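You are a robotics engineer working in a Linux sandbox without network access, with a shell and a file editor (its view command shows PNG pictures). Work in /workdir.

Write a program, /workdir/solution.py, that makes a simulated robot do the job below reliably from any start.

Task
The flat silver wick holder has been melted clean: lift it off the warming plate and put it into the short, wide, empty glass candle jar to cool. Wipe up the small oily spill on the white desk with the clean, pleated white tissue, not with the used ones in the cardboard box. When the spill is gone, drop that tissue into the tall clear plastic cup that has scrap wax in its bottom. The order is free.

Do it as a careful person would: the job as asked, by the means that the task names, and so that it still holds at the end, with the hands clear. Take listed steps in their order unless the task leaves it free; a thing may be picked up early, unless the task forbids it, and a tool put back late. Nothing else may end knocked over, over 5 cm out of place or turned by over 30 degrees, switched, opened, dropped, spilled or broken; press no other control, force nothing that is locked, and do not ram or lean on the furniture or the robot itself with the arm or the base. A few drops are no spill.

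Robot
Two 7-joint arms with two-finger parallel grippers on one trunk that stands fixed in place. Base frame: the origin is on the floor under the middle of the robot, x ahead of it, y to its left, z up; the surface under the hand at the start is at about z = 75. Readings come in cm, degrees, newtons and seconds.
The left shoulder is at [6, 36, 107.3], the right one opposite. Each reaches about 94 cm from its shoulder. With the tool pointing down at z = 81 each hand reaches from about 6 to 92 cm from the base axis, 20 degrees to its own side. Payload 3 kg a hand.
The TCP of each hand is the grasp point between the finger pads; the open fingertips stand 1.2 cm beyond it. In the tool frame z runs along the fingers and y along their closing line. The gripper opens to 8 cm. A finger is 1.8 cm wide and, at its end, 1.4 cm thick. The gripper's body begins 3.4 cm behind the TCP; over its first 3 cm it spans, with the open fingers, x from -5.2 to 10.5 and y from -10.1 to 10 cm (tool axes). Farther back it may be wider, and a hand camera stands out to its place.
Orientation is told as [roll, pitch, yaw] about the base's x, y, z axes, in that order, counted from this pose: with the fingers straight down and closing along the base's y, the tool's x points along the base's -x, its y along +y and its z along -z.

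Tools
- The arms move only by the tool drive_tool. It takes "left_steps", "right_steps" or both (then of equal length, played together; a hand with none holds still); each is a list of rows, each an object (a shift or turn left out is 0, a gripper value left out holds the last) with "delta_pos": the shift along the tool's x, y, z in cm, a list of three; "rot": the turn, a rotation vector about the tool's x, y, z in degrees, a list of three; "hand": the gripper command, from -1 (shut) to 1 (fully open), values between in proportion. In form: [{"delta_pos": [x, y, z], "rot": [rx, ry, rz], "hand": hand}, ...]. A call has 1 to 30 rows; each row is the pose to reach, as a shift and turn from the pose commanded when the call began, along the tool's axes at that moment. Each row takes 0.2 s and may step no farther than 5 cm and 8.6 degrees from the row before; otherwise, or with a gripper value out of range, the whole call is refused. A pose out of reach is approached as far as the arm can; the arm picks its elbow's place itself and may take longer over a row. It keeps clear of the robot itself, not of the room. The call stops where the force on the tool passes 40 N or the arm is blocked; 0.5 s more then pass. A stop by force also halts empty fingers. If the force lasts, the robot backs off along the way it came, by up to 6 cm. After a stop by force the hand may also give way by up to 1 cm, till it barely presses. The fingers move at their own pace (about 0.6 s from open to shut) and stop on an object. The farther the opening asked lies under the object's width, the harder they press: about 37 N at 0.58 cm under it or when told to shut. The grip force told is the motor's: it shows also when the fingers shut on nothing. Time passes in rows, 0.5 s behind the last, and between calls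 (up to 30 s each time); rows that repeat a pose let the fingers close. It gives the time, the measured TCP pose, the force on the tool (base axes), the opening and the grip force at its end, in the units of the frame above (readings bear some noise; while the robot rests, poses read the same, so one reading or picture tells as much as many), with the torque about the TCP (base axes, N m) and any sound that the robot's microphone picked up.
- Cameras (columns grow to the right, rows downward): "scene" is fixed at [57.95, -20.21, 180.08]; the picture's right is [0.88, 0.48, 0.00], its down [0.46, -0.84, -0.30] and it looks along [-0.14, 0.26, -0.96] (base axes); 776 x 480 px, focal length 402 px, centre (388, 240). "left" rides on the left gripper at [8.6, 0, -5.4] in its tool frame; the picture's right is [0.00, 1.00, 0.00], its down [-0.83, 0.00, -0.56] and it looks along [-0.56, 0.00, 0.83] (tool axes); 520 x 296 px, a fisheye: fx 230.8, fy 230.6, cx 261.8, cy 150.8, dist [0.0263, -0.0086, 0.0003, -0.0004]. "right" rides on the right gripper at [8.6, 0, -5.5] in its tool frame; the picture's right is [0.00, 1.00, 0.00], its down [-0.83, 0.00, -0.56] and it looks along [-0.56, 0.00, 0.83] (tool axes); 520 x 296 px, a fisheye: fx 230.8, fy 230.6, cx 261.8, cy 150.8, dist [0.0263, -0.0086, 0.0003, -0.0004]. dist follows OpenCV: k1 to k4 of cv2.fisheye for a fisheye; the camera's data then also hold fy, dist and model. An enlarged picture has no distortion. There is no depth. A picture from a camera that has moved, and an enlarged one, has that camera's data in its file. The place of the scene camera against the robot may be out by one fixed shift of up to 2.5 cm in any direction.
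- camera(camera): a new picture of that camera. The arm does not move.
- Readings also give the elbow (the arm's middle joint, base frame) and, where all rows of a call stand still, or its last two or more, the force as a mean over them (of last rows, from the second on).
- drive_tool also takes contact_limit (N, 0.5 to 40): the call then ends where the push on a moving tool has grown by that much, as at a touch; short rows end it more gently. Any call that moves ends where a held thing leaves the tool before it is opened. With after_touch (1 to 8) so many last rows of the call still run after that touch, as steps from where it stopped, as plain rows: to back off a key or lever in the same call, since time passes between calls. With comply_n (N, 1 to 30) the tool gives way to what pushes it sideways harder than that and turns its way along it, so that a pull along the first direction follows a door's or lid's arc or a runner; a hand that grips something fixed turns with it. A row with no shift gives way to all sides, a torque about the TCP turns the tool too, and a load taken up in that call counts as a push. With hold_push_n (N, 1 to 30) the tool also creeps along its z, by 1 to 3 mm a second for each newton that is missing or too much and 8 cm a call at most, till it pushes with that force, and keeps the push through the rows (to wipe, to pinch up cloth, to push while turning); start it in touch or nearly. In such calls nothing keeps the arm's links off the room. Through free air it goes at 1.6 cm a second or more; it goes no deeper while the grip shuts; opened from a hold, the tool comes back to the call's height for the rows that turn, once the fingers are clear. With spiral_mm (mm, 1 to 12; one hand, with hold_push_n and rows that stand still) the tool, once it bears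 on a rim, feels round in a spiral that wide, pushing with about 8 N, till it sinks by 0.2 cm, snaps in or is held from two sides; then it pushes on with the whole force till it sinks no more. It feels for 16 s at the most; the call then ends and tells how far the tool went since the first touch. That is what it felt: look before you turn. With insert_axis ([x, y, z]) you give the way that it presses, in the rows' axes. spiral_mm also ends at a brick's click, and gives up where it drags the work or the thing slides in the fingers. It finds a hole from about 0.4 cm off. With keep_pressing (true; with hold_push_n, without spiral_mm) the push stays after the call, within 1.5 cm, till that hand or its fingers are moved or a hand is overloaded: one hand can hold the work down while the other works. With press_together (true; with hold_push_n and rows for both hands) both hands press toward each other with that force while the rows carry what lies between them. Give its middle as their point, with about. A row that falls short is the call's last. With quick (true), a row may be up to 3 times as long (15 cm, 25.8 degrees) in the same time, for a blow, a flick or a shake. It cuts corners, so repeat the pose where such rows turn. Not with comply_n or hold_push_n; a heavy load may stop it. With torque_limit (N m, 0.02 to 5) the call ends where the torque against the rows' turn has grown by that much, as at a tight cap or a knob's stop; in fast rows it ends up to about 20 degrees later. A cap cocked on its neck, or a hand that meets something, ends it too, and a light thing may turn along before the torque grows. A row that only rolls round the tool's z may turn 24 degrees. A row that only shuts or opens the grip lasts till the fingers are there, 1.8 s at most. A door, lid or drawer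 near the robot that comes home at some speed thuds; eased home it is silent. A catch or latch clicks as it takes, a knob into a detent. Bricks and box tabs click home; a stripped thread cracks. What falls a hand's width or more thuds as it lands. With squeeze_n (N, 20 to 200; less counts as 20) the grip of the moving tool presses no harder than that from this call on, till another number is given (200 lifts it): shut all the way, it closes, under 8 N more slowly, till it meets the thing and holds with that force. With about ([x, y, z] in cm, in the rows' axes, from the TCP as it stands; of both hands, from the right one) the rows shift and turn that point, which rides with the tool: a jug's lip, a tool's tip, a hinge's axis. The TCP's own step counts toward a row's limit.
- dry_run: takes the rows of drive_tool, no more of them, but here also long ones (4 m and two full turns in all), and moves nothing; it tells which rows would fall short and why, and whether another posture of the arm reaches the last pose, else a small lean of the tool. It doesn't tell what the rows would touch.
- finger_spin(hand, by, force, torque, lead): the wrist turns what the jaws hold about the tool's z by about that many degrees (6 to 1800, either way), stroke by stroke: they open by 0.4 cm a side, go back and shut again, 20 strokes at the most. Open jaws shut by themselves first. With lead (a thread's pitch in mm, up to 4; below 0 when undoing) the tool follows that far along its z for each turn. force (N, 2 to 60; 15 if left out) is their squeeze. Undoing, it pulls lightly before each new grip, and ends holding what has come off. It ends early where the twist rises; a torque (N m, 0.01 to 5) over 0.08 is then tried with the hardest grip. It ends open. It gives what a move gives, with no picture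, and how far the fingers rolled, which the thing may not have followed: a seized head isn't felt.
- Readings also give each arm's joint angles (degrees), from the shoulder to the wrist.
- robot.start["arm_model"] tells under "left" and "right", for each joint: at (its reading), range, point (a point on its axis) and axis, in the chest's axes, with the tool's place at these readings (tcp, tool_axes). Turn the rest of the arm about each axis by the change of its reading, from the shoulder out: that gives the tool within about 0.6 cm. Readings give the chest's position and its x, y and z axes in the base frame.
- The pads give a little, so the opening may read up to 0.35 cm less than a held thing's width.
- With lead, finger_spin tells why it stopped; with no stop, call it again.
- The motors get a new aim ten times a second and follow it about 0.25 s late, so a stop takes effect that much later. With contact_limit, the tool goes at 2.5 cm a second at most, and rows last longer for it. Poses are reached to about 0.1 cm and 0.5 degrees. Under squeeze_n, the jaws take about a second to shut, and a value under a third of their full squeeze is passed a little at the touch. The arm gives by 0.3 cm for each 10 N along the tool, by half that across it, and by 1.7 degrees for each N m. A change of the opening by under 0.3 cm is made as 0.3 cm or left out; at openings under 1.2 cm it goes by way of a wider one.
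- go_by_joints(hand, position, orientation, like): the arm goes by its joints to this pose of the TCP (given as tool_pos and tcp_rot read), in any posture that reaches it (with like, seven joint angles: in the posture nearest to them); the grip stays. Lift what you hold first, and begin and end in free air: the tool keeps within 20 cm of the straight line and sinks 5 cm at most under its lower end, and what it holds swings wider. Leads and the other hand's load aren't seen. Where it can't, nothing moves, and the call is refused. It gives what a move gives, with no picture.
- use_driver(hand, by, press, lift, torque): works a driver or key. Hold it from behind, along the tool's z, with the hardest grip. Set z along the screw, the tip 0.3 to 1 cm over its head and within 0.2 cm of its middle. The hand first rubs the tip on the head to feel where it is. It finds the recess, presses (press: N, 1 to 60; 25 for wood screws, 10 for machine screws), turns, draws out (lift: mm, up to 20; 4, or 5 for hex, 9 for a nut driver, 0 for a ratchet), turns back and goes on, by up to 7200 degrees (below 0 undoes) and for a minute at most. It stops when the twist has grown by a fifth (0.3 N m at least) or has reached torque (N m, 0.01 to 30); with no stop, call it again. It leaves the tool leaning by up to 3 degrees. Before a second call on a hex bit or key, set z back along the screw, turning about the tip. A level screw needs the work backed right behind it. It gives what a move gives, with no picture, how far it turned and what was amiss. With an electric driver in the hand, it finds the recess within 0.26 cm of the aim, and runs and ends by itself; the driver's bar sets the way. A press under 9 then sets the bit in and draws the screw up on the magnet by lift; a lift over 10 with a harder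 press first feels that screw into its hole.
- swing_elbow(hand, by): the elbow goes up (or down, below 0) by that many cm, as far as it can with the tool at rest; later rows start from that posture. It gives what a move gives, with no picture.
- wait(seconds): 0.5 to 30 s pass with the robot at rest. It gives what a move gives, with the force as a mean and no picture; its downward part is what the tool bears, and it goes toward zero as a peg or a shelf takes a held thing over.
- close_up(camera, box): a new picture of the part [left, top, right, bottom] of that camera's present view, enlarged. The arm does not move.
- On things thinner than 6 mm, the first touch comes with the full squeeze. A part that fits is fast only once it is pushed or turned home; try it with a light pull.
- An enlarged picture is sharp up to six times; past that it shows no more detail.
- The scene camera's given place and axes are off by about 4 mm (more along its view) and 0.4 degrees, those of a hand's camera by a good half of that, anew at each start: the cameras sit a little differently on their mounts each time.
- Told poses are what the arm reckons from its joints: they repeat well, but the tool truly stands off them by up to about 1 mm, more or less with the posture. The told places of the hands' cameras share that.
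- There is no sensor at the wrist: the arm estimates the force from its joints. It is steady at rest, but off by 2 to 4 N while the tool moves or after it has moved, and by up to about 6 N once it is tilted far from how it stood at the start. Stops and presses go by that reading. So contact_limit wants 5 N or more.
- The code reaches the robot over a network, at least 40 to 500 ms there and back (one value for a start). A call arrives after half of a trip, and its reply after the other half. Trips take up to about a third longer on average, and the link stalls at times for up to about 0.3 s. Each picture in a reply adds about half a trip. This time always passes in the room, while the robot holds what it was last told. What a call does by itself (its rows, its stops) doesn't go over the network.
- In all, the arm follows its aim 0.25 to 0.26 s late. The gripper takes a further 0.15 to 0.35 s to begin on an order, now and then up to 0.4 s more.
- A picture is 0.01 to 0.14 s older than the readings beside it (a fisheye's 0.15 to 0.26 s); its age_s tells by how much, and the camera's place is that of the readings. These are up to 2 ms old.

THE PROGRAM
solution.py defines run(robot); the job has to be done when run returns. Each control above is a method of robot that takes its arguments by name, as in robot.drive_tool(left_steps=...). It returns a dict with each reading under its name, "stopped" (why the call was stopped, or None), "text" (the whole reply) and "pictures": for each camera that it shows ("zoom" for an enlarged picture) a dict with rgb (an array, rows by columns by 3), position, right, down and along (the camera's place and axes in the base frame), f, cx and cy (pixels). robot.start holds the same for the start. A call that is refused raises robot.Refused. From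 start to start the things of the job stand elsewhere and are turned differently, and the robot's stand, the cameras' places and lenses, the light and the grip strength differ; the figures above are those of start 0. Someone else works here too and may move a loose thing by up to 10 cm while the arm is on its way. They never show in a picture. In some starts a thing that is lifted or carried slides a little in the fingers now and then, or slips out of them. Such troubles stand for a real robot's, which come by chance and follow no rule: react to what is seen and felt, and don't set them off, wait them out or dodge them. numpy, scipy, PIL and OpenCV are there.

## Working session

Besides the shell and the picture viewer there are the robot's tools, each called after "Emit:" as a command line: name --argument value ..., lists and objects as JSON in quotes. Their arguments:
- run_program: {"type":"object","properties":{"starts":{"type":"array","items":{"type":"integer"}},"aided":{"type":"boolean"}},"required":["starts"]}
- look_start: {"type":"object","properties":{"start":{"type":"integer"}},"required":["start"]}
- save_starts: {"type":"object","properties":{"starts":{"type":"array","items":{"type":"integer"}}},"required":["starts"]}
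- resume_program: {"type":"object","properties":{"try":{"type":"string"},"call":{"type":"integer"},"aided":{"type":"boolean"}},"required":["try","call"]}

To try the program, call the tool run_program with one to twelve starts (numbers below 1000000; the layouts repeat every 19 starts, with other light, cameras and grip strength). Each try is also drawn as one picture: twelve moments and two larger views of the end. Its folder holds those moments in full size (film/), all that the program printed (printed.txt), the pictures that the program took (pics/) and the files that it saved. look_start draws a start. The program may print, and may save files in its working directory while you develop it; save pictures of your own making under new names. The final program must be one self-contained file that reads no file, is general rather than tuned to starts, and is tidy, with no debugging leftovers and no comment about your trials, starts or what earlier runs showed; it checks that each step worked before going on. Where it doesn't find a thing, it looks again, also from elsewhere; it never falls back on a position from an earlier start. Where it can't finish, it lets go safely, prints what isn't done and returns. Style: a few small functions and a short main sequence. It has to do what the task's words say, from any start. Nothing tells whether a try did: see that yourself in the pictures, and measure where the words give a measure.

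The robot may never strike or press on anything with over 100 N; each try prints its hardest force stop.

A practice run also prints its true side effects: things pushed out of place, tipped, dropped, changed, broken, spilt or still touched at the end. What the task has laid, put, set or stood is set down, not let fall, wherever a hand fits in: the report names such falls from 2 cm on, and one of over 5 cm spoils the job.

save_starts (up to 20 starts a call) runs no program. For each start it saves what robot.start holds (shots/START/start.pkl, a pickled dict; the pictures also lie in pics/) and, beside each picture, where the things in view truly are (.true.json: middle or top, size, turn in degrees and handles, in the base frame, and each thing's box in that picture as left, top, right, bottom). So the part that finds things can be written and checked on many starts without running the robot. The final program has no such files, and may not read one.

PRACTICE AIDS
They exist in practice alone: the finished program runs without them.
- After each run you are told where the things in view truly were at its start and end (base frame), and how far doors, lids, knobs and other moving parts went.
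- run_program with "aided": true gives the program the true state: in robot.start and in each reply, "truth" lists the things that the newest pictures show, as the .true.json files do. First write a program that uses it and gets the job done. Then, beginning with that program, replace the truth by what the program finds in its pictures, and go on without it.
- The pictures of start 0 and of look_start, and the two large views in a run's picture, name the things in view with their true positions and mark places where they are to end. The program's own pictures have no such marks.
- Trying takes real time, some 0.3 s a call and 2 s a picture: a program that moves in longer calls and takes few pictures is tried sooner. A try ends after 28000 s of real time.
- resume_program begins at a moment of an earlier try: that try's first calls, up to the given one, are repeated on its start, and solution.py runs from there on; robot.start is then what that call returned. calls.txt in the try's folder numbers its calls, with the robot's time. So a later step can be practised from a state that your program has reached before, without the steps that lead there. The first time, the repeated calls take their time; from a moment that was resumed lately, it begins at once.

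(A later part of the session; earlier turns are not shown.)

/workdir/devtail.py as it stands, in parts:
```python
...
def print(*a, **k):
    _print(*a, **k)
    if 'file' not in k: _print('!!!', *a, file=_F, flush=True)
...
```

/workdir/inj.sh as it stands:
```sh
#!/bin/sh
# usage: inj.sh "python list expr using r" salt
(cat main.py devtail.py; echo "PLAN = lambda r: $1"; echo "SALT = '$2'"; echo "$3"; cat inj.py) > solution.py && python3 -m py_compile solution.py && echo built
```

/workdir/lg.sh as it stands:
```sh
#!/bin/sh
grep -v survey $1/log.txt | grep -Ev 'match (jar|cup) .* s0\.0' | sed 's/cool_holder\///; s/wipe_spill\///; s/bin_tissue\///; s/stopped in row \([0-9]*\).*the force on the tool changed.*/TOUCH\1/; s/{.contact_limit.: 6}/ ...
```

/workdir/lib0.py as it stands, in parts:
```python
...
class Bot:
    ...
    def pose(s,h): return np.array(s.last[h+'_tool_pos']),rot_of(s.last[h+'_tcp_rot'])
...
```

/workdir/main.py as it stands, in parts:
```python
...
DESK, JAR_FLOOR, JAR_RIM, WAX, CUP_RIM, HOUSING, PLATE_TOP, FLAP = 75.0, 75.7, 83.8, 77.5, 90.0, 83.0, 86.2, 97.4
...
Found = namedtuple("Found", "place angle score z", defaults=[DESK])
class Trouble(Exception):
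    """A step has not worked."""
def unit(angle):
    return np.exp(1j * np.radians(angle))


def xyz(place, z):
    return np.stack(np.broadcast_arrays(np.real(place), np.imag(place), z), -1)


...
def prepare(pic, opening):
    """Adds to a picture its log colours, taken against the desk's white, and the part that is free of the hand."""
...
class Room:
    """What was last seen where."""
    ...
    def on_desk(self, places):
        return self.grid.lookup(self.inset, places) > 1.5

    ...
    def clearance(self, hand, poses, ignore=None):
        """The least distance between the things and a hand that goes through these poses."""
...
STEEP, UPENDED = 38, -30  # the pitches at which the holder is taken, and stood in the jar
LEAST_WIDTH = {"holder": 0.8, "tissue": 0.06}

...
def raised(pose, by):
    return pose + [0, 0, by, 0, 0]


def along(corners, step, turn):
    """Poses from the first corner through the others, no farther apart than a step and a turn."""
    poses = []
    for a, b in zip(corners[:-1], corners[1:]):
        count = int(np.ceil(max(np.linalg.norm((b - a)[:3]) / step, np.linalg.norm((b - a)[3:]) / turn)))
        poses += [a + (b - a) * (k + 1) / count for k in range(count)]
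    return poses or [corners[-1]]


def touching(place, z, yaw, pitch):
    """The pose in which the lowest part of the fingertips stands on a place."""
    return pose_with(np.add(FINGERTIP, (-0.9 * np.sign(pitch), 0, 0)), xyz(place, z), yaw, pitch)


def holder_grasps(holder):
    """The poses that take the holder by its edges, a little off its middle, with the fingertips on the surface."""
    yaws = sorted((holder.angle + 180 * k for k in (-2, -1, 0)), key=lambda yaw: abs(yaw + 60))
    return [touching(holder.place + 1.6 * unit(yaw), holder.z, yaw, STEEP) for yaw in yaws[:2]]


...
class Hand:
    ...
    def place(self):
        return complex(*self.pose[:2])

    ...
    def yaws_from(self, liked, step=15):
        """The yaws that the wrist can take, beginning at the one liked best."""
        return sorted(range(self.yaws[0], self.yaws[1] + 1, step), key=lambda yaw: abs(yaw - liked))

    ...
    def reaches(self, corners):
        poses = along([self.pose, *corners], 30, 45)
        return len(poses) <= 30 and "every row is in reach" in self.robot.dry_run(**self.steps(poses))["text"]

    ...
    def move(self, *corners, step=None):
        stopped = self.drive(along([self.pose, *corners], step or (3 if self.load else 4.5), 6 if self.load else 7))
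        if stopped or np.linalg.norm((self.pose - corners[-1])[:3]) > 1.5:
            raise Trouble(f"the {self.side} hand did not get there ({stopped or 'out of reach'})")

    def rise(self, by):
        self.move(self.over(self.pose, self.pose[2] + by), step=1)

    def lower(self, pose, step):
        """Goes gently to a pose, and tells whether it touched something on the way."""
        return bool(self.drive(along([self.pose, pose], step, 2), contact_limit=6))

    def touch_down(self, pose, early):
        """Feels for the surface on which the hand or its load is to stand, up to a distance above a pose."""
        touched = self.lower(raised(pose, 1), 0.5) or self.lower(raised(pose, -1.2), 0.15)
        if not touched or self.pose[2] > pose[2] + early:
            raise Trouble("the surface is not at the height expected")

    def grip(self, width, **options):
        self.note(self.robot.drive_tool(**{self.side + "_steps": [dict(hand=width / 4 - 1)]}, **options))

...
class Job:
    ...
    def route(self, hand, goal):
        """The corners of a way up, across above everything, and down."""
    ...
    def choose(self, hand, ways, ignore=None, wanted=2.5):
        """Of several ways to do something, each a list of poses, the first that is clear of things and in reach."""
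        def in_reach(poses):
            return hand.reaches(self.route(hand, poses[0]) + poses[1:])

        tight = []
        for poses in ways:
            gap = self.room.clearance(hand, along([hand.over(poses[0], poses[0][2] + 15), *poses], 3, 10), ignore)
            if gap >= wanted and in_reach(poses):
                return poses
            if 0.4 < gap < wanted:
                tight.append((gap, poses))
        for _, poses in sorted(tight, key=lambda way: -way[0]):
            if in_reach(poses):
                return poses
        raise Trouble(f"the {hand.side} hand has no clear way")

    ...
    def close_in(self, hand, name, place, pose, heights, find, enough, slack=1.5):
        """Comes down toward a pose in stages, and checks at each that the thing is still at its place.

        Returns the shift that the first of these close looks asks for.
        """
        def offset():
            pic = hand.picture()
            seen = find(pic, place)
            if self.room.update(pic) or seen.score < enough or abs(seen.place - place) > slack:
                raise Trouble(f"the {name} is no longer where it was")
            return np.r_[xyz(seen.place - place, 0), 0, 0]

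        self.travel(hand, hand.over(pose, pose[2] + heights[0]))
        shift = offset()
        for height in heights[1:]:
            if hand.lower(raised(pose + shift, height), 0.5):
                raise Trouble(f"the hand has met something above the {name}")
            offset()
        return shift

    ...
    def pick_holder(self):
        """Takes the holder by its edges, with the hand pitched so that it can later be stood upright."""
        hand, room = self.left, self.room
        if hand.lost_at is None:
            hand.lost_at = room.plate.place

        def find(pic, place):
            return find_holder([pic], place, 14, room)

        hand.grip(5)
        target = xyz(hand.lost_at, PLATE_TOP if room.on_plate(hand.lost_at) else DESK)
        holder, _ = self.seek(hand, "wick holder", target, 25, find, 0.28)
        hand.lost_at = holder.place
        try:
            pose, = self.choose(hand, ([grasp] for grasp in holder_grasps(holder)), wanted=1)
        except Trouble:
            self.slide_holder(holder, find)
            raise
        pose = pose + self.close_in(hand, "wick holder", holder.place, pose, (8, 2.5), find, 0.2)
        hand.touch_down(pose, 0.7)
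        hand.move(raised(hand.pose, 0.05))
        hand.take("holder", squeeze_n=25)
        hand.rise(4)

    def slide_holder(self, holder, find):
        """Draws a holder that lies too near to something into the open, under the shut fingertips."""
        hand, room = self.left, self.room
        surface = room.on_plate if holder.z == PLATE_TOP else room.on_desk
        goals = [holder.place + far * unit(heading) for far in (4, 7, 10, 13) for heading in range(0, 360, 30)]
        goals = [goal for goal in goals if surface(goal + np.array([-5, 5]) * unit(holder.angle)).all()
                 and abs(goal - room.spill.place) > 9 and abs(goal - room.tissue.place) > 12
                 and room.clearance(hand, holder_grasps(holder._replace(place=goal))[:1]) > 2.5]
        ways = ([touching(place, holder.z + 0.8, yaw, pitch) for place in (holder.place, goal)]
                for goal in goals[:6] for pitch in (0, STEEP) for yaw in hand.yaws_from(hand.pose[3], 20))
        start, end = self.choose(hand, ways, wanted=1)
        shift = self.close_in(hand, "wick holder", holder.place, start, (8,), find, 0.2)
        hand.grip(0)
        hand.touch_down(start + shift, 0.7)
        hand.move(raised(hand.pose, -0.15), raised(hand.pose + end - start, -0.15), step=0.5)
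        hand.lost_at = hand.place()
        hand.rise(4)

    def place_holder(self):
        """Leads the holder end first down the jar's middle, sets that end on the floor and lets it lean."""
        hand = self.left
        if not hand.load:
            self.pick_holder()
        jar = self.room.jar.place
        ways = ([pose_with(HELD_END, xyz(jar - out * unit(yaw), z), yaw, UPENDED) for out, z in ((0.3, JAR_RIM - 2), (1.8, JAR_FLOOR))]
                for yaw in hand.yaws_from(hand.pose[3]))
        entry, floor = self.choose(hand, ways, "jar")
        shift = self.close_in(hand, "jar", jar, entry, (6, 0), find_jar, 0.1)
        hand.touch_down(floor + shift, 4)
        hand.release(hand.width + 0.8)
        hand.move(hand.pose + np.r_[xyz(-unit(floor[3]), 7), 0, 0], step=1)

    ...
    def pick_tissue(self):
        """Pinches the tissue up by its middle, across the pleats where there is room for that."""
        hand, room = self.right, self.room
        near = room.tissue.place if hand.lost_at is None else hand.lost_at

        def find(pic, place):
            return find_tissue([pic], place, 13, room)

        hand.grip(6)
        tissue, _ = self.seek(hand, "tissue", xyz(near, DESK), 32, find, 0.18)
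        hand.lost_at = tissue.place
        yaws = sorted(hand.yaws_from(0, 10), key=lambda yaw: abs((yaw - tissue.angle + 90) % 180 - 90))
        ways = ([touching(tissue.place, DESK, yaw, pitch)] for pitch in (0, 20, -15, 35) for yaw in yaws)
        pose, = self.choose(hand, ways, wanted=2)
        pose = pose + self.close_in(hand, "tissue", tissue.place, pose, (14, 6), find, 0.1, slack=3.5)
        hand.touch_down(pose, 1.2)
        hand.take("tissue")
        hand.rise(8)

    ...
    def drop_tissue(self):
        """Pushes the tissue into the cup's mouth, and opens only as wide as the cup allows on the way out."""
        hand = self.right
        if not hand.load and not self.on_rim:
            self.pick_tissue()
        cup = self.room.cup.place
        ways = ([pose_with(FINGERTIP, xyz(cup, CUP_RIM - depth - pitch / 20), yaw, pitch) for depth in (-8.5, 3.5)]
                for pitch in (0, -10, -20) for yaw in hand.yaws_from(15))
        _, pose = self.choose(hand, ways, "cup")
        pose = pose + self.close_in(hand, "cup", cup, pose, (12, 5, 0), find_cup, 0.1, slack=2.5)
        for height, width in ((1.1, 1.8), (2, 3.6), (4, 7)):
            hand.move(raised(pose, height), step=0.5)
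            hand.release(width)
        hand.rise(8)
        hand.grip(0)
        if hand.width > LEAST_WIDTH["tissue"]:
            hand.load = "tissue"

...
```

Emit:
run_program --starts '[3,9,41]' --aided true

```text
start 3: the program ran to its end; ended at 335 s after 214 calls; force stops 0; side effects: none; picture: runs/023_start3/film.png
truly, at the start (base frame, cm): waxy wick holder middle [62.0, 26.6, 86.6], turned 4.0 degrees; empty candle jar middle [33.1, 8.0, 79.4], turned -28.0 degrees; tissue middle [58.9, -12.7, 75.5], its own corners [[51.7, -11.7, 75.0], [57.5, -19.8, 75.2], [66.1, -13.8, 75.4], [60.1, -5.5, 75.0]], 85% lying open; plastic cup middle [67.0, -24.5, 82.5], turned 171.0 degrees; warming plate dial middle [55.2, 17.5, 79.5], turned to 0.0 degrees (shut 0.0, open 210.0); warming plate middle [64.1, 20.1, 80.6], turned -82.0 degrees; warming plate switch middle [66.8, 5.5, 80.6], turned to -0.0 degrees (shut 0.0, open 24.0); front box flap middle [87.1, 3.1, 97.4], turned to 181.1 degrees (shut 0.0, open 200.0); right box flap middle [100.5, -10.9, 100.2], turned to 136.1 degrees (shut 0.0, open 200.0)
truly, at the end (base frame, cm): waxy wick holder middle [48.2, 10.1, 75.4], turned -116.0 degrees; empty candle jar middle [33.1, 8.0, 79.4], turned -28.0 degrees; tissue middle [67.0, -24.2, 78.3], its own corners [[67.6, -24.1, 77.5], [68.9, -25.5, 80.2], [68.6, -24.6, 79.1], [64.3, -25.5, 79.9]], 15% lying open; plastic cup middle [67.0, -24.5, 82.5], turned 171.0 degrees; heat gun switch middle [60.8, 54.0, 80.3], turned to -0.0 degrees (shut 0.0, open 24.0); heat gun cord middle [64.9, 75.1, 94.7]; heat gun middle [60.0, 50.2, 77.4], turned -103.0 degrees
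truly, parts that move: warming plate dial turns from 0 (shut) to 210 (open) degrees: 0 at the start, 0 to 0 on the way, 0 at the end; warming plate switch turns from 0 (shut) to 24 (open) degrees: -0 at the start, -0 to -0 on the way, -0 at the end; front box flap turns from 0 (shut) to 200 (open) degrees: 181.1 at the start, 181.1 to 181.1 on the way, 181.1 at the end; right box flap turns from 0 (shut) to 200 (open) degrees: 136.1 at the start, 136.1 to 136.1 on the way, 136.1 at the end; heat gun switch turns from 0 (shut) to 24 (open) degrees: -0 at the start, -0 to -0 on the way, -0 at the end; left box flap turns from 0 (shut) to 200 (open) degrees: 158.1 at the start, 158.1 to 158.1 on the way, 158.1 at the end; tare key slides from 0 (shut) to 2 (open) mm: -0 at the start, -0 to -0 on the way, -0 at the end
Looking again: the holder is not in the fingers
Looking again: the left hand has no clear way
Looking again: the left hand has no clear way
Looking again: the left hand has no clear way
Looking again: the left hand has no clear way
Looking again: the left hand has no clear way
Looking again: the tissue is not in the fingers
Not done: the wick holder is not in the jar

start 9: the program ran to its end; ended at 317 s after 209 calls; force stops 0; side effects: none; picture: runs/023_start9/film.png
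truly, at the start (base frame, cm): waxy wick holder middle [68.1, 22.5, 86.6], turned 49.0 degrees; empty candle jar middle [48.7, 34.0, 79.4], turned -36.0 degrees; tissue middle [63.9, -12.7, 75.5], its own corners [[56.7, -11.7, 75.0], [62.5, -19.8, 75.2], [71.1, -13.8, 75.4], [65.1, -5.5, 75.0]], 85% lying open; plastic cup middle [77.6, -19.4, 82.5], turned 48.0 degrees; warming plate middle [69.1, 20.1, 80.6], turned -82.0 degrees; warming plate dial middle [60.2, 17.5, 79.5], turned to 0.0 degrees (shut 0.0, open 210.0); heat gun middle [65.0, 50.2, 77.4], turned -103.0 degrees; heat gun switch middle [65.8, 54.1, 80.3], turned to -0.0 degrees (shut 0.0, open 24.0); warming plate switch middle [71.8, 5.6, 80.6], turned to -0.0 degrees (shut 0.0, open 24.0); front box flap middle [92.1, 3.1, 97.4], turned to 181.1 degrees (shut 0.0, open 200.0)
truly, at the end (base frame, cm): waxy wick holder middle [58.3, 16.4, 75.4], turned -63.0 degrees; empty candle jar middle [48.7, 34.0, 79.4], turned -36.0 degrees; tissue middle [78.1, -19.7, 78.5], its own corners [[75.5, -20.8, 78.0], [77.6, -21.3, 78.5], [80.4, -20.5, 81.2], [79.6, -19.3, 77.4]], 15% lying open; plastic cup middle [77.6, -19.4, 82.5], turned 48.0 degrees; heat gun switch middle [65.8, 54.1, 80.3], turned to -0.0 degrees (shut 0.0, open 24.0); heat gun cord middle [69.8, 75.1, 94.7]; heat gun middle [65.0, 50.2, 77.4], turned -103.0 degrees
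truly, parts that move: warming plate dial turns from 0 (shut) to 210 (open) degrees: 0 at the start, 0 to 0 on the way, 0 at the end; heat gun switch turns from 0 (shut) to 24 (open) degrees: -0 at the start, -0 to -0 on the way, -0 at the end; warming plate switch turns from 0 (shut) to 24 (open) degrees: -0 at the start, -0 to -0 on the way, -0 at the end; front box flap turns from 0 (shut) to 200 (open) degrees: 181.1 at the start, 181.1 to 181.1 on the way, 181.1 at the end; left box flap turns from 0 (shut) to 200 (open) degrees: 158.1 at the start, 158.1 to 158.1 on the way, 158.1 at the end; tare key slides from 0 (shut) to 2 (open) mm: -0 at the start, -0 to -0 on the way, -0 at the end; right box flap turns from 0 (shut) to 200 (open) degrees: 136.1 at the start, 136.1 to 136.1 on the way, 136.1 at the end
Looking again: the holder is not in the fingers
Looking again: the left hand has no clear way
Looking again: the left hand has no clear way
Looking again: the left hand has no clear way
Looking again: the left hand has no clear way
Looking again: the left hand has no clear way
Looking again: the tissue is not in the fingers
Not done: the wick holder is not in the jar

start 41: the program ran to its end; ended at 353 s after 215 calls; force stops 0; side effects: none; picture: runs/023_start41/film.png
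truly, at the start (base frame, cm): waxy wick holder middle [62.0, 26.6, 86.6], turned 4.0 degrees; empty candle jar middle [33.1, 8.0, 79.4], turned -28.0 degrees; tissue middle [58.9, -12.7, 75.5], its own corners [[51.7, -11.7, 75.0], [57.5, -19.8, 75.2], [66.1, -13.8, 75.4], [60.1, -5.5, 75.0]], 85% lying open; plastic cup middle [67.0, -24.5, 82.5], turned 171.0 degrees; front box flap middle [87.1, 3.1, 97.4], turned to 181.1 degrees (shut 0.0, open 200.0); warming plate middle [64.1, 20.1, 80.6], turned -82.0 degrees; warming plate dial middle [55.2, 17.5, 79.5], turned to 0.0 degrees (shut 0.0, open 210.0); warming plate switch middle [66.8, 5.6, 80.6], turned to -0.0 degrees (shut 0.0, open 24.0); used tissue middle [92.8, 2.9, 95.9], its own corners [[90.9, 3.3, 98.5], [91.5, 1.3, 97.9], [96.2, -0.5, 94.3], [92.9, 7.5, 95.4]], 90% lying open; left box flap middle [99.4, 19.0, 98.8], turned to 158.1 degrees (shut 0.0, open 200.0); pressed bale of shredded paper middle [95.7, 8.8, 90.4], turned -88.0 degrees; used tissue middle [100.3, 7.9, 95.1], its own corners [[95.4, 9.9, 95.0], [94.8, 3.0, 93.8], [108.0, 5.8, 95.0], [105.1, 14.8, 95.2]], 100% lying open; gold spoon middle [97.3, 34.3, 92.6], turned -27.0 degrees; melting pot middle [98.2, 32.3, 91.5], turned -74.0 degrees
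truly, at the end (base frame, cm): waxy wick holder middle [46.7, 16.9, 75.4], turned 128.0 degrees; empty candle jar middle [33.1, 8.0, 79.4], turned -28.0 degrees; tissue middle [65.5, -24.0, 78.1], its own corners [[66.6, -25.2, 77.8], [65.7, -26.7, 77.7], [64.4, -23.8, 79.2], [66.8, -24.3, 79.9]], 10% lying open; plastic cup middle [67.0, -24.5, 82.5], turned 171.0 degrees; heat gun switch middle [60.8, 54.1, 80.3], turned to -0.0 degrees (shut 0.0, open 24.0); heat gun cord middle [64.8, 75.1, 94.7]; heat gun middle [60.0, 50.2, 77.4], turned -103.0 degrees
truly, parts that move: front box flap turns from 0 (shut) to 200 (open) degrees: 181.1 at the start, 181.1 to 181.1 on the way, 181.1 at the end; warming plate dial turns from 0 (shut) to 210 (open) degrees: 0 at the start, 0 to 0 on the way, -0 at the end; warming plate switch turns from 0 (shut) to 24 (open) degrees: -0 at the start, -0 to -0 on the way, -0 at the end; left box flap turns from 0 (shut) to 200 (open) degrees: 158.1 at the start, 158.1 to 158.1 on the way, 158.1 at the end; heat gun switch turns from 0 (shut) to 24 (open) degrees: -0 at the start, -0 to -0 on the way, -0 at the end; right box flap turns from 0 (shut) to 200 (open) degrees: 136.1 at the start, 136.1 to 136.1 on the way, 136.1 at the end; tare key slides from 0 (shut) to 2 (open) mm: -0 at the start, -0 to -0 on the way, -0 at the end
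Looking again: the holder is not in the fingers
Looking again: the left hand has no clear way
Looking again: the left hand has no clear way
Looking again: the left hand has no clear way
Looking again: the left hand has no clear way
Looking again: the left hand has no clear way
Looking again: the tissue is not in the fingers
Not done: the wick holder is not in the jar
```

```bash
cd /workdir && cat > t27.py <<'EOF'
import pickle,numpy as np,sys
from main import *
class R: start={s+k:v for s in ('left','right') for k,v in (('_tcp_rot',[0,0,0]),('_tool_pos',[50,20,110]),('_grip_width',8))}
for f in sys.argv[1:]:
    L=pickle.load(open(f'runs/{f}/log.pkl','rb')); room=Room([prepare(x['pic'],x['width']) for x in L[:8]],None); hand=Job(R).left
    T=L[-1]['truth']['waxy wick holder']; holder=Found(complex(*T['centre'][:2]),T['yaw']%180,1,DESK); print(f,holder)
    goals=[holder.place+far*unit(h) for far in (4,7,10,13) for h in range(0,360,30)]
    ok=[g for g in goals if room.on_desk(g+np.array([-5,5])*unit(holder.angle)).all() and abs(g-room.spill.place)>9 and abs(g-room.tissue.place)>12]
    print([(f"{g-holder.place:.0f}",[round(float(room.clearance(hand,[p])),1) for p in holder_grasps(holder._replace(place=g))]) for g in ok])
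    for pitch in (0,20,38): print(pitch,[(y,round(float(room.clearance(hand,[touching(holder.place,DESK+.8,y,pitch)])),1)) for y in range(-225,61,20)])
EOF
python3 t27.py 023_start3 023_start9 023_start41; W=200 ./lg.sh runs/023_start3 | grep -v 'match ' | sed -n 22,40p
```

```text
023_start3 Found(place=(48.2+10.1j), angle=64.0, score=1, z=75.0)
[('4+0j', [0.9, 0.0]), ('3+2j', [0.0, 0.0]), ('2+3j', [0.0, 0.0]), ('0+4j', [0.0, 0.0]), ('-2+3j', [0.0, 0.0]), ('-3+2j', [0.0, 0.0]), ('-4+0j', [0.0, 0.0]), ('-3-2j', [0.0, 0.0]), ('-2-3j', [0.0, 0.0]), ('0-4j', [0.0, 0.0]), ('2-3j', [1.6, 0.0]), ('3-2j', [1.6, 0.0]), ('7+0j', [0.0, 0.0]), ('6+4j', [0.0, 0.0]), ('4+6j', [0.0, 0.0]), ('0+7j', [0.0, 0.0]), ('-4+6j', [0.0, 0.0]), ('-6+4j', [0.0, 0.0]), ('-7+0j', [0.0, 0.4]), ('-6-4j', [0.0, 0.2]), ('-4-6j', [0.0, 0.0]), ('0-7j', [1.4, 0.0]), ('4-6j', [2.5, 0.0]), ('6-4j', [0.4, 0.0]), ('10+0j', [0.0, 0.0]), ('9+5j', [0.0, 0.0]), ('5+9j', [0.0, 0.0]), ('0+10j', [0.0, 0.0]), ('-5+9j', [0.0, 0.0]), ('-9+5j', [0.0, 1.1]), ('-10+0j', [0.0, 0.0]), ('-9-5j', [0.0, 0.0]), ('-5-9j', [0.5, 0.0]), ('0-10j', [3.2, 0.0]), ('5-9j', [3.5, 0.0]), ('9-5j', [0.5, 0.0]), ('13+0j', [0.0, 0.0]), ('11+6j', [0.0, 0.0]), ('6+11j', [0.0, 0.0]), ('0+13j', [0.0, 0.0]), ('-6+11j', [0.0, 0.0]), ('-11+6j', [0.0, 2.9]), ('-13+0j', [0.0, 0.0]), ('-11-7j', [0.0, 0.0]), ('-7-11j', [2.5, 0.0]), ('0-13j', [5.5, 0.0]), ('11-7j', [0.6, 0.0])]
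0 [(-225, 0.0), (-205, 0.0), (-185, 0.0), (-165, 0.0), (-145, 0.0), (-125, 0.0), (-105, 0.0), (-85, 0.0), (-65, 0.0), (-45, 0.0), (-25, 0.0), (-5, 0.0), (15, 0.0), (35, 0.4), (55, 0.0)]
20 [(-225, 0.0), (-205, 0.5), (-185, 1.4), (-165, 1.5), (-145, 1.3), (-125, 0.0), (-105, 0.0), (-85, 0.0), (-65, 0.0), (-45, 0.0), (-25, 0.0), (-5, 0.0), (15, 0.1), (35, 0.0), (55, 0.0)]
38 [(-225, 0.0), (-205, 0.0), (-185, 0.0), (-165, 0.0), (-145, 0.0), (-125, 0.0), (-105, 0.0), (-85, 0.0), (-65, 0.0), (-45, 0.0), (-25, 0.0), (-5, 0.0), (15, 0.0), (35, 0.0), (55, 0.0)]
023_start9 Found(place=(58.3+16.4j), angle=117.0, score=1, z=75.0)
[('4+0j', [0.0, 0.0]), ('3+2j', [0.0, 0.0]), ('2+3j', [0.0, 0.0]), ('0+4j', [0.0, 0.0]), ('-2+3j', [0.0, 0.0]), ('-3+2j', [0.0, 0.0]), ('-4+0j', [0.0, 0.0]), ('-3-2j', [0.0, 0.0]), ('-2-3j', [0.0, 0.0]), ('0-4j', [0.0, 0.0]), ('2-3j', [0.0, 0.0]), ('3-2j', [0.0, 0.0]), ('7+0j', [0.0, 0.0]), ('6+4j', [0.0, 0.0]), ('4+6j', [0.0, 0.0]), ('0+7j', [0.0, 0.0]), ('-4+6j', [0.0, 0.0]), ('-6+4j', [0.0, 0.0]), ('-7+0j', [0.0, 0.0]), ('-6-4j', [0.0, 0.0]), ('-4-6j', [0.0, 0.0]), ('0-7j', [0.0, 0.0]), ('4-6j', [0.0, 0.0]), ('6-4j', [0.0, 0.0]), ('10+0j', [0.0, 0.0]), ('9+5j', [0.0, 0.0]), ('5+9j', [0.0, 0.0]), ('0+10j', [0.0, 0.0]), ('-5+9j', [0.0, 0.0]), ('-9+5j', [0.0, 0.0]), ('-10+0j', [0.0, 0.2]), ('-9-5j', [0.0, 2.5]), ('-5-9j', [0.0, 0.0]), ('0-10j', [0.0, 0.0]), ('5-9j', [0.0, 0.0]), ('9-5j', [0.0, 0.0]), ('13+0j', [0.0, 0.0]), ('11+6j', [0.0, 0.0]), ('6+11j', [0.0, 0.0]), ('0+13j', [0.0, 0.0]), ('-6+11j', [0.0, 0.0]), ('-11+6j', [0.0, 0.0]), ('-13+0j', [2.0, 0.0]), ('-11-7j', [1.3, 5.0]), ('-7-11j', [0.0, 1.5]), ('0-13j', [0.5, 0.0]), ('6-11j', [0.0, 0.0]), ('11-7j', [0.0, 0.0])]
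0 [(-225, 0.0), (-205, 0.0), (-185, 0.0), (-165, 0.0), (-145, 0.0), (-125, 0.0), (-105, 0.0), (-85, 0.0), (-65, 0.0), (-45, 0.0), (-25, 0.0), (-5, 0.0), (15, 0.0), (35, 0.0), (55, 0.0)]
20 [(-225, 0.0), (-205, 0.0), (-185, 0.0), (-165, 0.0), (-145, 0.0), (-125, 0.0), (-105, 0.0), (-85, 0.0), (-65, 0.0), (-45, 0.0), (-25, 0.0), (-5, 0.0), (15, 0.0), (35, 0.0), (55, 0.0)]
38 [(-225, 0.0), (-205, 0.0), (-185, 0.4), (-165, 0.6), (-145, 0.0), (-125, 0.0), (-105, 0.0), (-85, 0.0), (-65, 0.0), (-45, 0.0), (-25, 0.0), (-5, 0.0), (15, 0.0), (35, 0.0), (55, 0.0)]
023_start41 Found(place=(46.7+16.9j), angle=128.0, score=1, z=75.0)
[('4+0j', [0.0, 0.0]), ('3+2j', [0.0, 0.0]), ('2+3j', [0.0, 0.0]), ('0+4j', [0.0, 0.1]), ('-2+3j', [0.0, 1.8]), ('-3+2j', [0.0, 2.2]), ('-4+0j', [0.0, 0.6]), ('-3-2j', [0.0, 0.0]), ('-2-3j', [0.0, 0.0]), ('0-4j', [0.0, 0.0]), ('2-3j', [0.0, 0.0]), ('3-2j', [0.0, 0.0]), ('7+0j', [0.0, 0.0]), ('6+4j', [0.0, 0.0]), ('4+6j', [0.0, 0.0]), ('0+7j', [0.0, 0.0]), ('-4+6j', [0.0, 2.8]), ('-6+4j', [0.0, 3.7]), ('-7+0j', [0.0, 1.2]), ('-6-4j', [0.0, 0.0]), ('-4-6j', [0.0, 0.0]), ('0-7j', [0.0, 0.0]), ('4-6j', [0.0, 0.0]), ('6-4j', [0.0, 0.0]), ('10+0j', [0.0, 0.0]), ('9+5j', [0.0, 0.0]), ('5+9j', [0.0, 0.0]), ('0+10j', [0.0, 1.4]), ('-5+9j', [0.0, 3.7]), ('-9+5j', [0.0, 5.9]), ('-10+0j', [0.0, 2.1]), ('-9-5j', [0.0, 0.0]), ('-5-9j', [0.3, 0.0]), ('0-10j', [0.0, 0.0]), ('5-9j', [0.0, 0.0]), ('9-5j', [0.0, 0.0]), ('13+0j', [0.0, 0.0]), ('11+6j', [0.0, 0.0]), ('6+11j', [0.0, 0.0]), ('0+13j', [0.0, 2.7]), ('-6+11j', [0.0, 5.7]), ('-11+6j', [0.0, 6.9]), ('-13+0j', [0.0, 1.8]), ('-11-7j', [0.0, 0.0]), ('-7-11j', [1.0, 0.0]), ('0-13j', [0.0, 0.0]), ('6-11j', [0.0, 0.0]), ('11-7j', [0.0, 0.0])]
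0 [(-225, 0.0), (-205, 0.0), (-185, 0.0), (-165, 0.0), (-145, 0.0), (-125, 0.0), (-105, 0.0), (-85, 0.0), (-65, 0.0), (-45, 0.0), (-25, 0.1), (-5, 2.0), (15, 0.8), (35, 1.2), (55, 0.0)]
20 [(-225, 0.0), (-205, 1.2), (-185, 1.5), (-165, 1.5), (-145, 1.4), (-125, 0.0), (-105, 0.0), (-85, 0.0), (-65, 0.0), (-45, 0.0), (-25, 0.0), (-5, 0.2), (15, 0.4), (35, 0.0), (55, 0.0)]
38 [(-225, 0.3), (-205, 0.0), (-185, 0.2), (-165, 0.0), (-145, 0.5), (-125, 0.0), (-105, 0.0), (-85, 0.0), (-65, 0.0), (-45, 0.0), (-25, 0.0), (-5, 0.0), (15, 0.0), (35, 0.0), (55, 0.0)]
 moved waxy wick holder [62.0, 26.9, 90.6] -> [48.2, 10.1, 75.4] -116.0 0
48 74s achieve/place_holder/close_in/travel left 17 [53.4, 20.71, 99.08] [ 0 15 4] w 0.0 0.1 F [-1 1 0] FORCED DROP 
!!! Looking again: the holder is not in the fingers
51 77s achieve/holder_in_jar/seek/look/travel left 6 [36.81, 9.11, 96.55] [ 0 34 15] w 0.0 0.1 F [ 1 2 -2] 
53 picture 12 achieve/holder_in_jar/seek/look
 jar_contents 0.06647751 
54 80s achieve/place_holder/pick_holder left 1 [36.87, 9.13, 96.56] [ 0 34 15] w 5.03 0.1 F [ 1 2 -2] 
56 82s achieve/place_holder/pick_holder/seek/look/travel left 7 [57.44, 21.81, 90.78] [ 0 34 15] w 5.03 0.1 F [0 2 0] 
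58 picture 13 achieve/place_holder/pick_holder/seek/look
 find_holder holder (48.0,10.3) a63 s0.46 z75.0 err 0.3
!!! Looking again: the left hand has no clear way
60 91s achieve/holder_in_jar/seek/look/travel left 7 [36.82, 9.21, 96.57] [ 0 34 15] w 5.03 0.0 F [ 0 1 -1] 
62 picture 14 achieve/holder_in_jar/seek/look
 jar_contents 0.06064612 
63 93s achieve/place_holder/pick_holder left 1 [36.81, 9.18, 96.52] [ 0 34 15] w 5.03 0.0 F [ 0 0 -1] 
65 94s achieve/place_holder/pick_holder/seek/look/travel left 5 [52.05, 11.36, 90.84] [ 0 34 15] w 5.03 0.1 F [ 1 0 -2] 
67 picture 15 achieve/place_holder/pick_holder/seek/look
 find_holder holder (47.9,10.2) a66 s0.47 z75.0 err 0.3
!!! Looking again: the left hand has no clear way
```

```bash
cd /workdir && python3 - <<'EOF'
s=open('main.py').read()
a=s.index('    def slide_holder'); b=s.index('    def place_holder')
s=s[:a]+'''    def can_take(self, holder):
        """Whether the holder could be taken if it lay so, clear of the spill and the tissue."""
        hand, room = self.left, self.room
        surface = room.on_plate if holder.z == PLATE_TOP else room.on_desk
        return (surface(holder.place + np.array([-5, 5]) * unit(holder.angle)).all()
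                and all(abs(holder.place - thing.place) > 11 for thing in (room.spill, room.tissue))
                and any(room.clearance(hand, [grasp]) > 1.5 and hand.reaches(self.route(hand, grasp))
                        for grasp in holder_grasps(holder)))

    def slide_holder(self, holder, find):
        """Draws a holder that lies too near to something into the open, under the shut fingertips."""
        hand = self.left
        presses = (touching(holder.place + aside * unit(holder.angle), holder.z + 0.8, yaw, pitch)
                   for aside in (0, 2, -2) for pitch in (0, 12, 25, STEEP) for yaw in hand.yaws_from(hand.pose[3]))
        presses = [press for press in presses if self.room.clearance(hand, [press]) > TIGHT][:40]
        slides = (far * unit(heading) for far in range(4, 25, 4) for heading in range(0, 360, 30))
        ways = ([press, shifted(press, slide)]
                for slide in slides if self.can_take(holder._replace(place=holder.place + slide)) for press in presses)
        start, end = self.choose(hand, ways, wanted=1)
        shift = self.close_in(hand, "wick holder", holder.place, start, (8,), find, 0.2)
        hand.grip(0)
        hand.touch_down(start + shift, 0.7)
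        pressed = raised(hand.pose, -0.15)
        hand.move(pressed, pressed + end - start, step=0.5)
        hand.lost_at = hand.place()
        hand.rise(4)

'''+s[b:]
def rep(a,b):
    global s
    assert s.count(a)==1,(s.count(a),a)
    s=s.replace(a,b)
rep('''def along(corners''','''def shifted(pose, by):
    return pose + [by.real, by.imag, 0, 0, 0]


def along(corners''')
rep("if 0.4 < gap < wanted","if TIGHT < gap < wanted")
rep("LEAST_WIDTH = ","TIGHT = 0.4  # the least clearance that is ever accepted\nLEAST_WIDTH = ")
rep("return np.r_[xyz(seen.place - place, 0), 0, 0]","return seen.place - place")
rep("hand.lower(raised(pose + shift, height), 0.5)","hand.lower(raised(shifted(pose, shift), height), 0.5)")
rep('''pose = pose + self.close_in(hand, "wick holder", holder.place, pose, (8, 2.5), find, 0.2)''','''pose = shifted(pose, self.close_in(hand, "wick holder", holder.place, pose, (8, 2.5), find, 0.2))''')
rep("hand.touch_down(start + shift, 0.7)","hand.touch_down(shifted(start, shift), 0.7)")
rep("hand.touch_down(floor + shift, 4)","hand.touch_down(shifted(floor, shift), 4)")
rep("hand.move(hand.pose + np.r_[xyz(-unit(floor[3]), 7), 0, 0], step=1)","hand.move(raised(shifted(hand.pose, -unit(floor[3])), 7), step=1)")
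rep('''pose = pose + self.close_in(hand, "tissue", tissue.place, pose, (14, 6), find, 0.1, slack=3.5)''','''pose = shifted(pose, self.close_in(hand, "tissue", tissue.place, pose, (14, 6), find, 0.1, slack=3.5))''')
rep('''pose = pose + self.close_in(hand, "cup", cup, pose, (12, 5, 0), find_cup, 0.1, slack=2.5)''','''pose = shifted(pose, self.close_in(hand, "cup", cup, pose, (12, 5, 0), find_cup, 0.1, slack=2.5))''')
rep('''            self.slide_holder(holder, find)
            raise
''','''            self.slide_holder(holder, find)
            raise Trouble("the wick holder had to be slid into the open") from None
''')
open('main.py','w').write(s)
EOF
./inj.sh "[('place_holder/close_in/travel', r.uniform(.3,.6))]" 5 "ATTEMPTS = 7"
```

```text
built
```

Emit:
run_program --starts '[3,9,41]' --aided true

```text
start 3: the program ran to its end; ended at 478 s after 293 calls; force stops 0; side effects: none; picture: runs/024_start3/film.png
truly, at the start (base frame, cm): waxy wick holder middle [62.0, 26.6, 86.6], turned 4.0 degrees; empty candle jar middle [33.1, 8.0, 79.4], turned -28.0 degrees; tissue middle [58.9, -12.7, 75.5], its own corners [[51.7, -11.7, 75.0], [57.5, -19.8, 75.2], [66.1, -13.8, 75.4], [60.1, -5.5, 75.0]], 85% lying open; plastic cup middle [67.0, -24.5, 82.5], turned 171.0 degrees; warming plate dial middle [55.2, 17.5, 79.5], turned to 0.0 degrees (shut 0.0, open 210.0); warming plate middle [64.1, 20.1, 80.6], turned -82.0 degrees; warming plate switch middle [66.8, 5.5, 80.6], turned to -0.0 degrees (shut 0.0, open 24.0); front box flap middle [87.1, 3.1, 97.4], turned to 181.1 degrees (shut 0.0, open 200.0); right box flap middle [100.5, -10.9, 100.2], turned to 136.1 degrees (shut 0.0, open 200.0)
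truly, at the end (base frame, cm): waxy wick holder middle [33.2, 7.6, 80.3], turned -91.0 degrees; empty candle jar middle [33.2, 8.2, 79.4], turned -28.0 degrees; tissue middle [67.4, -24.8, 78.9], its own corners [[68.6, -25.7, 77.4], [67.0, -22.9, 80.6], [67.1, -26.5, 78.3], [69.5, -26.1, 79.7]], 15% lying open; plastic cup middle [67.0, -24.5, 82.5], turned 171.0 degrees; heat gun switch middle [60.8, 54.0, 80.3], turned to -0.0 degrees (shut 0.0, open 24.0); heat gun cord middle [64.9, 75.1, 94.7]; heat gun middle [60.0, 50.2, 77.4], turned -103.0 degrees
truly, parts that move: warming plate dial turns from 0 (shut) to 210 (open) degrees: 0 at the start, 0 to 0 on the way, 0 at the end; warming plate switch turns from 0 (shut) to 24 (open) degrees: -0 at the start, -0 to -0 on the way, -0 at the end; front box flap turns from 0 (shut) to 200 (open) degrees: 181.1 at the start, 181.1 to 181.1 on the way, 181.1 at the end; right box flap turns from 0 (shut) to 200 (open) degrees: 136.1 at the start, 136.1 to 136.1 on the way, 136.1 at the end; heat gun switch turns from 0 (shut) to 24 (open) degrees: -0 at the start, -0 to -0 on the way, -0 at the end; left box flap turns from 0 (shut) to 200 (open) degrees: 158.1 at the start, 158.1 to 158.1 on the way, 158.1 at the end; tare key slides from 0 (shut) to 2 (open) mm: -0 at the start, -0 to -0 on the way, -0 at the end
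Looking again: the holder is not in the fingers
Looking again: the wick holder had to be slid into the open
Looking again: the wick holder is not to be seen
Looking again: the wick holder had to be slid into the open
Looking again: the wick holder had to be slid into the open

start 9: the program ran to its end; ended at 269 s after 174 calls; force stops 0; side effects: none; picture: runs/024_start9/film.png
truly, at the start (base frame, cm): waxy wick holder middle [68.1, 22.5, 86.6], turned 49.0 degrees; empty candle jar middle [48.7, 34.0, 79.4], turned -36.0 degrees; tissue middle [63.9, -12.7, 75.5], its own corners [[56.7, -11.7, 75.0], [62.5, -19.8, 75.2], [71.1, -13.8, 75.4], [65.1, -5.5, 75.0]], 85% lying open; plastic cup middle [77.6, -19.4, 82.5], turned 48.0 degrees; warming plate middle [69.1, 20.1, 80.6], turned -82.0 degrees; warming plate dial middle [60.2, 17.5, 79.5], turned to 0.0 degrees (shut 0.0, open 210.0); heat gun middle [65.0, 50.2, 77.4], turned -103.0 degrees; heat gun switch middle [65.8, 54.1, 80.3], turned to -0.0 degrees (shut 0.0, open 24.0); warming plate switch middle [71.8, 5.6, 80.6], turned to -0.0 degrees (shut 0.0, open 24.0); front box flap middle [92.1, 3.1, 97.4], turned to 181.1 degrees (shut 0.0, open 200.0)
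truly, at the end (base frame, cm): waxy wick holder middle [48.5, 34.0, 79.6], turned -86.0 degrees; empty candle jar middle [48.4, 34.3, 79.4], turned -36.0 degrees; tissue middle [77.4, -20.3, 78.6], its own corners [[75.7, -19.2, 77.4], [76.1, -21.7, 81.0], [78.9, -21.5, 80.4], [77.8, -18.8, 77.5]], 15% lying open; plastic cup middle [77.6, -19.4, 82.5], turned 48.0 degrees; heat gun switch middle [65.8, 54.1, 80.3], turned to -0.0 degrees (shut 0.0, open 24.0); heat gun cord middle [69.8, 75.1, 94.7]; heat gun middle [65.0, 50.2, 77.4], turned -103.0 degrees
truly, parts that move: warming plate dial turns from 0 (shut) to 210 (open) degrees: 0 at the start, 0 to 0 on the way, 0 at the end; heat gun switch turns from 0 (shut) to 24 (open) degrees: -0 at the start, -0 to -0 on the way, -0 at the end; warming plate switch turns from 0 (shut) to 24 (open) degrees: -0 at the start, -0 to -0 on the way, -0 at the end; front box flap turns from 0 (shut) to 200 (open) degrees: 181.1 at the start, 181.1 to 181.1 on the way, 181.1 at the end; left box flap turns from 0 (shut) to 200 (open) degrees: 158.1 at the start, 158.1 to 158.1 on the way, 158.1 at the end; tare key slides from 0 (shut) to 2 (open) mm: -0 at the start, -0 to -0 on the way, -0 at the end; right box flap turns from 0 (shut) to 200 (open) degrees: 136.1 at the start, 136.1 to 136.1 on the way, 136.1 at the end
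Looking again: the holder is not in the fingers

start 41: the program ran to its end; ended at 447 s after 251 calls; force stops 0; side effects: none; picture: runs/024_start41/film.png
truly, at the start (base frame, cm): waxy wick holder middle [62.0, 26.6, 86.6], turned 4.0 degrees; empty candle jar middle [33.1, 8.0, 79.4], turned -28.0 degrees; tissue middle [58.9, -12.7, 75.5], its own corners [[51.7, -11.7, 75.0], [57.5, -19.8, 75.2], [66.1, -13.8, 75.4], [60.1, -5.5, 75.0]], 85% lying open; plastic cup middle [67.0, -24.5, 82.5], turned 171.0 degrees; front box flap middle [87.1, 3.1, 97.4], turned to 181.1 degrees (shut 0.0, open 200.0); warming plate middle [64.1, 20.1, 80.6], turned -82.0 degrees; warming plate dial middle [55.2, 17.5, 79.5], turned to 0.0 degrees (shut 0.0, open 210.0); warming plate switch middle [66.8, 5.6, 80.6], turned to -0.0 degrees (shut 0.0, open 24.0); used tissue middle [92.8, 2.9, 95.9], its own corners [[90.9, 3.3, 98.5], [91.5, 1.3, 97.9], [96.2, -0.5, 94.3], [92.9, 7.5, 95.4]], 90% lying open; left box flap middle [99.4, 19.0, 98.8], turned to 158.1 degrees (shut 0.0, open 200.0); pressed bale of shredded paper middle [95.7, 8.8, 90.4], turned -88.0 degrees; used tissue middle [100.3, 7.9, 95.1], its own corners [[95.4, 9.9, 95.0], [94.8, 3.0, 93.8], [108.0, 5.8, 95.0], [105.1, 14.8, 95.2]], 100% lying open; gold spoon middle [97.3, 34.3, 92.6], turned -27.0 degrees; melting pot middle [98.2, 32.3, 91.5], turned -74.0 degrees
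truly, at the end (base frame, cm): waxy wick holder middle [33.1, 7.8, 79.6], turned -132.0 degrees; empty candle jar middle [33.3, 8.0, 79.4], turned -29.0 degrees; tissue middle [66.5, -24.9, 79.2], its own corners [[64.2, -24.2, 78.1], [67.5, -23.0, 78.5], [65.0, -27.0, 82.6], [69.5, -24.2, 78.0]], 20% lying open; plastic cup middle [67.0, -24.5, 82.5], turned 171.0 degrees; heat gun switch middle [60.8, 54.1, 80.3], turned to -0.0 degrees (shut 0.0, open 24.0); heat gun cord middle [64.8, 75.1, 94.7]; heat gun middle [60.0, 50.2, 77.4], turned -103.0 degrees
truly, parts that move: front box flap turns from 0 (shut) to 200 (open) degrees: 181.1 at the start, 181.1 to 181.1 on the way, 181.1 at the end; warming plate dial turns from 0 (shut) to 210 (open) degrees: 0 at the start, 0 to 0 on the way, -0 at the end; warming plate switch turns from 0 (shut) to 24 (open) degrees: -0 at the start, -0 to -0 on the way, -0 at the end; left box flap turns from 0 (shut) to 200 (open) degrees: 158.1 at the start, 158.1 to 158.1 on the way, 158.1 at the end; heat gun switch turns from 0 (shut) to 24 (open) degrees: -0 at the start, -0 to -0 on the way, -0 at the end; right box flap turns from 0 (shut) to 200 (open) degrees: 136.1 at the start, 136.1 to 136.1 on the way, 136.1 at the end; tare key slides from 0 (shut) to 2 (open) mm: -0 at the start, -0 to -0 on the way, -0 at the end
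Looking again: the holder is not in the fingers
Looking again: the holder is not in the fingers
Looking again: the holder is not in the fingers
Looking again: the wick holder had to be slid into the open
```

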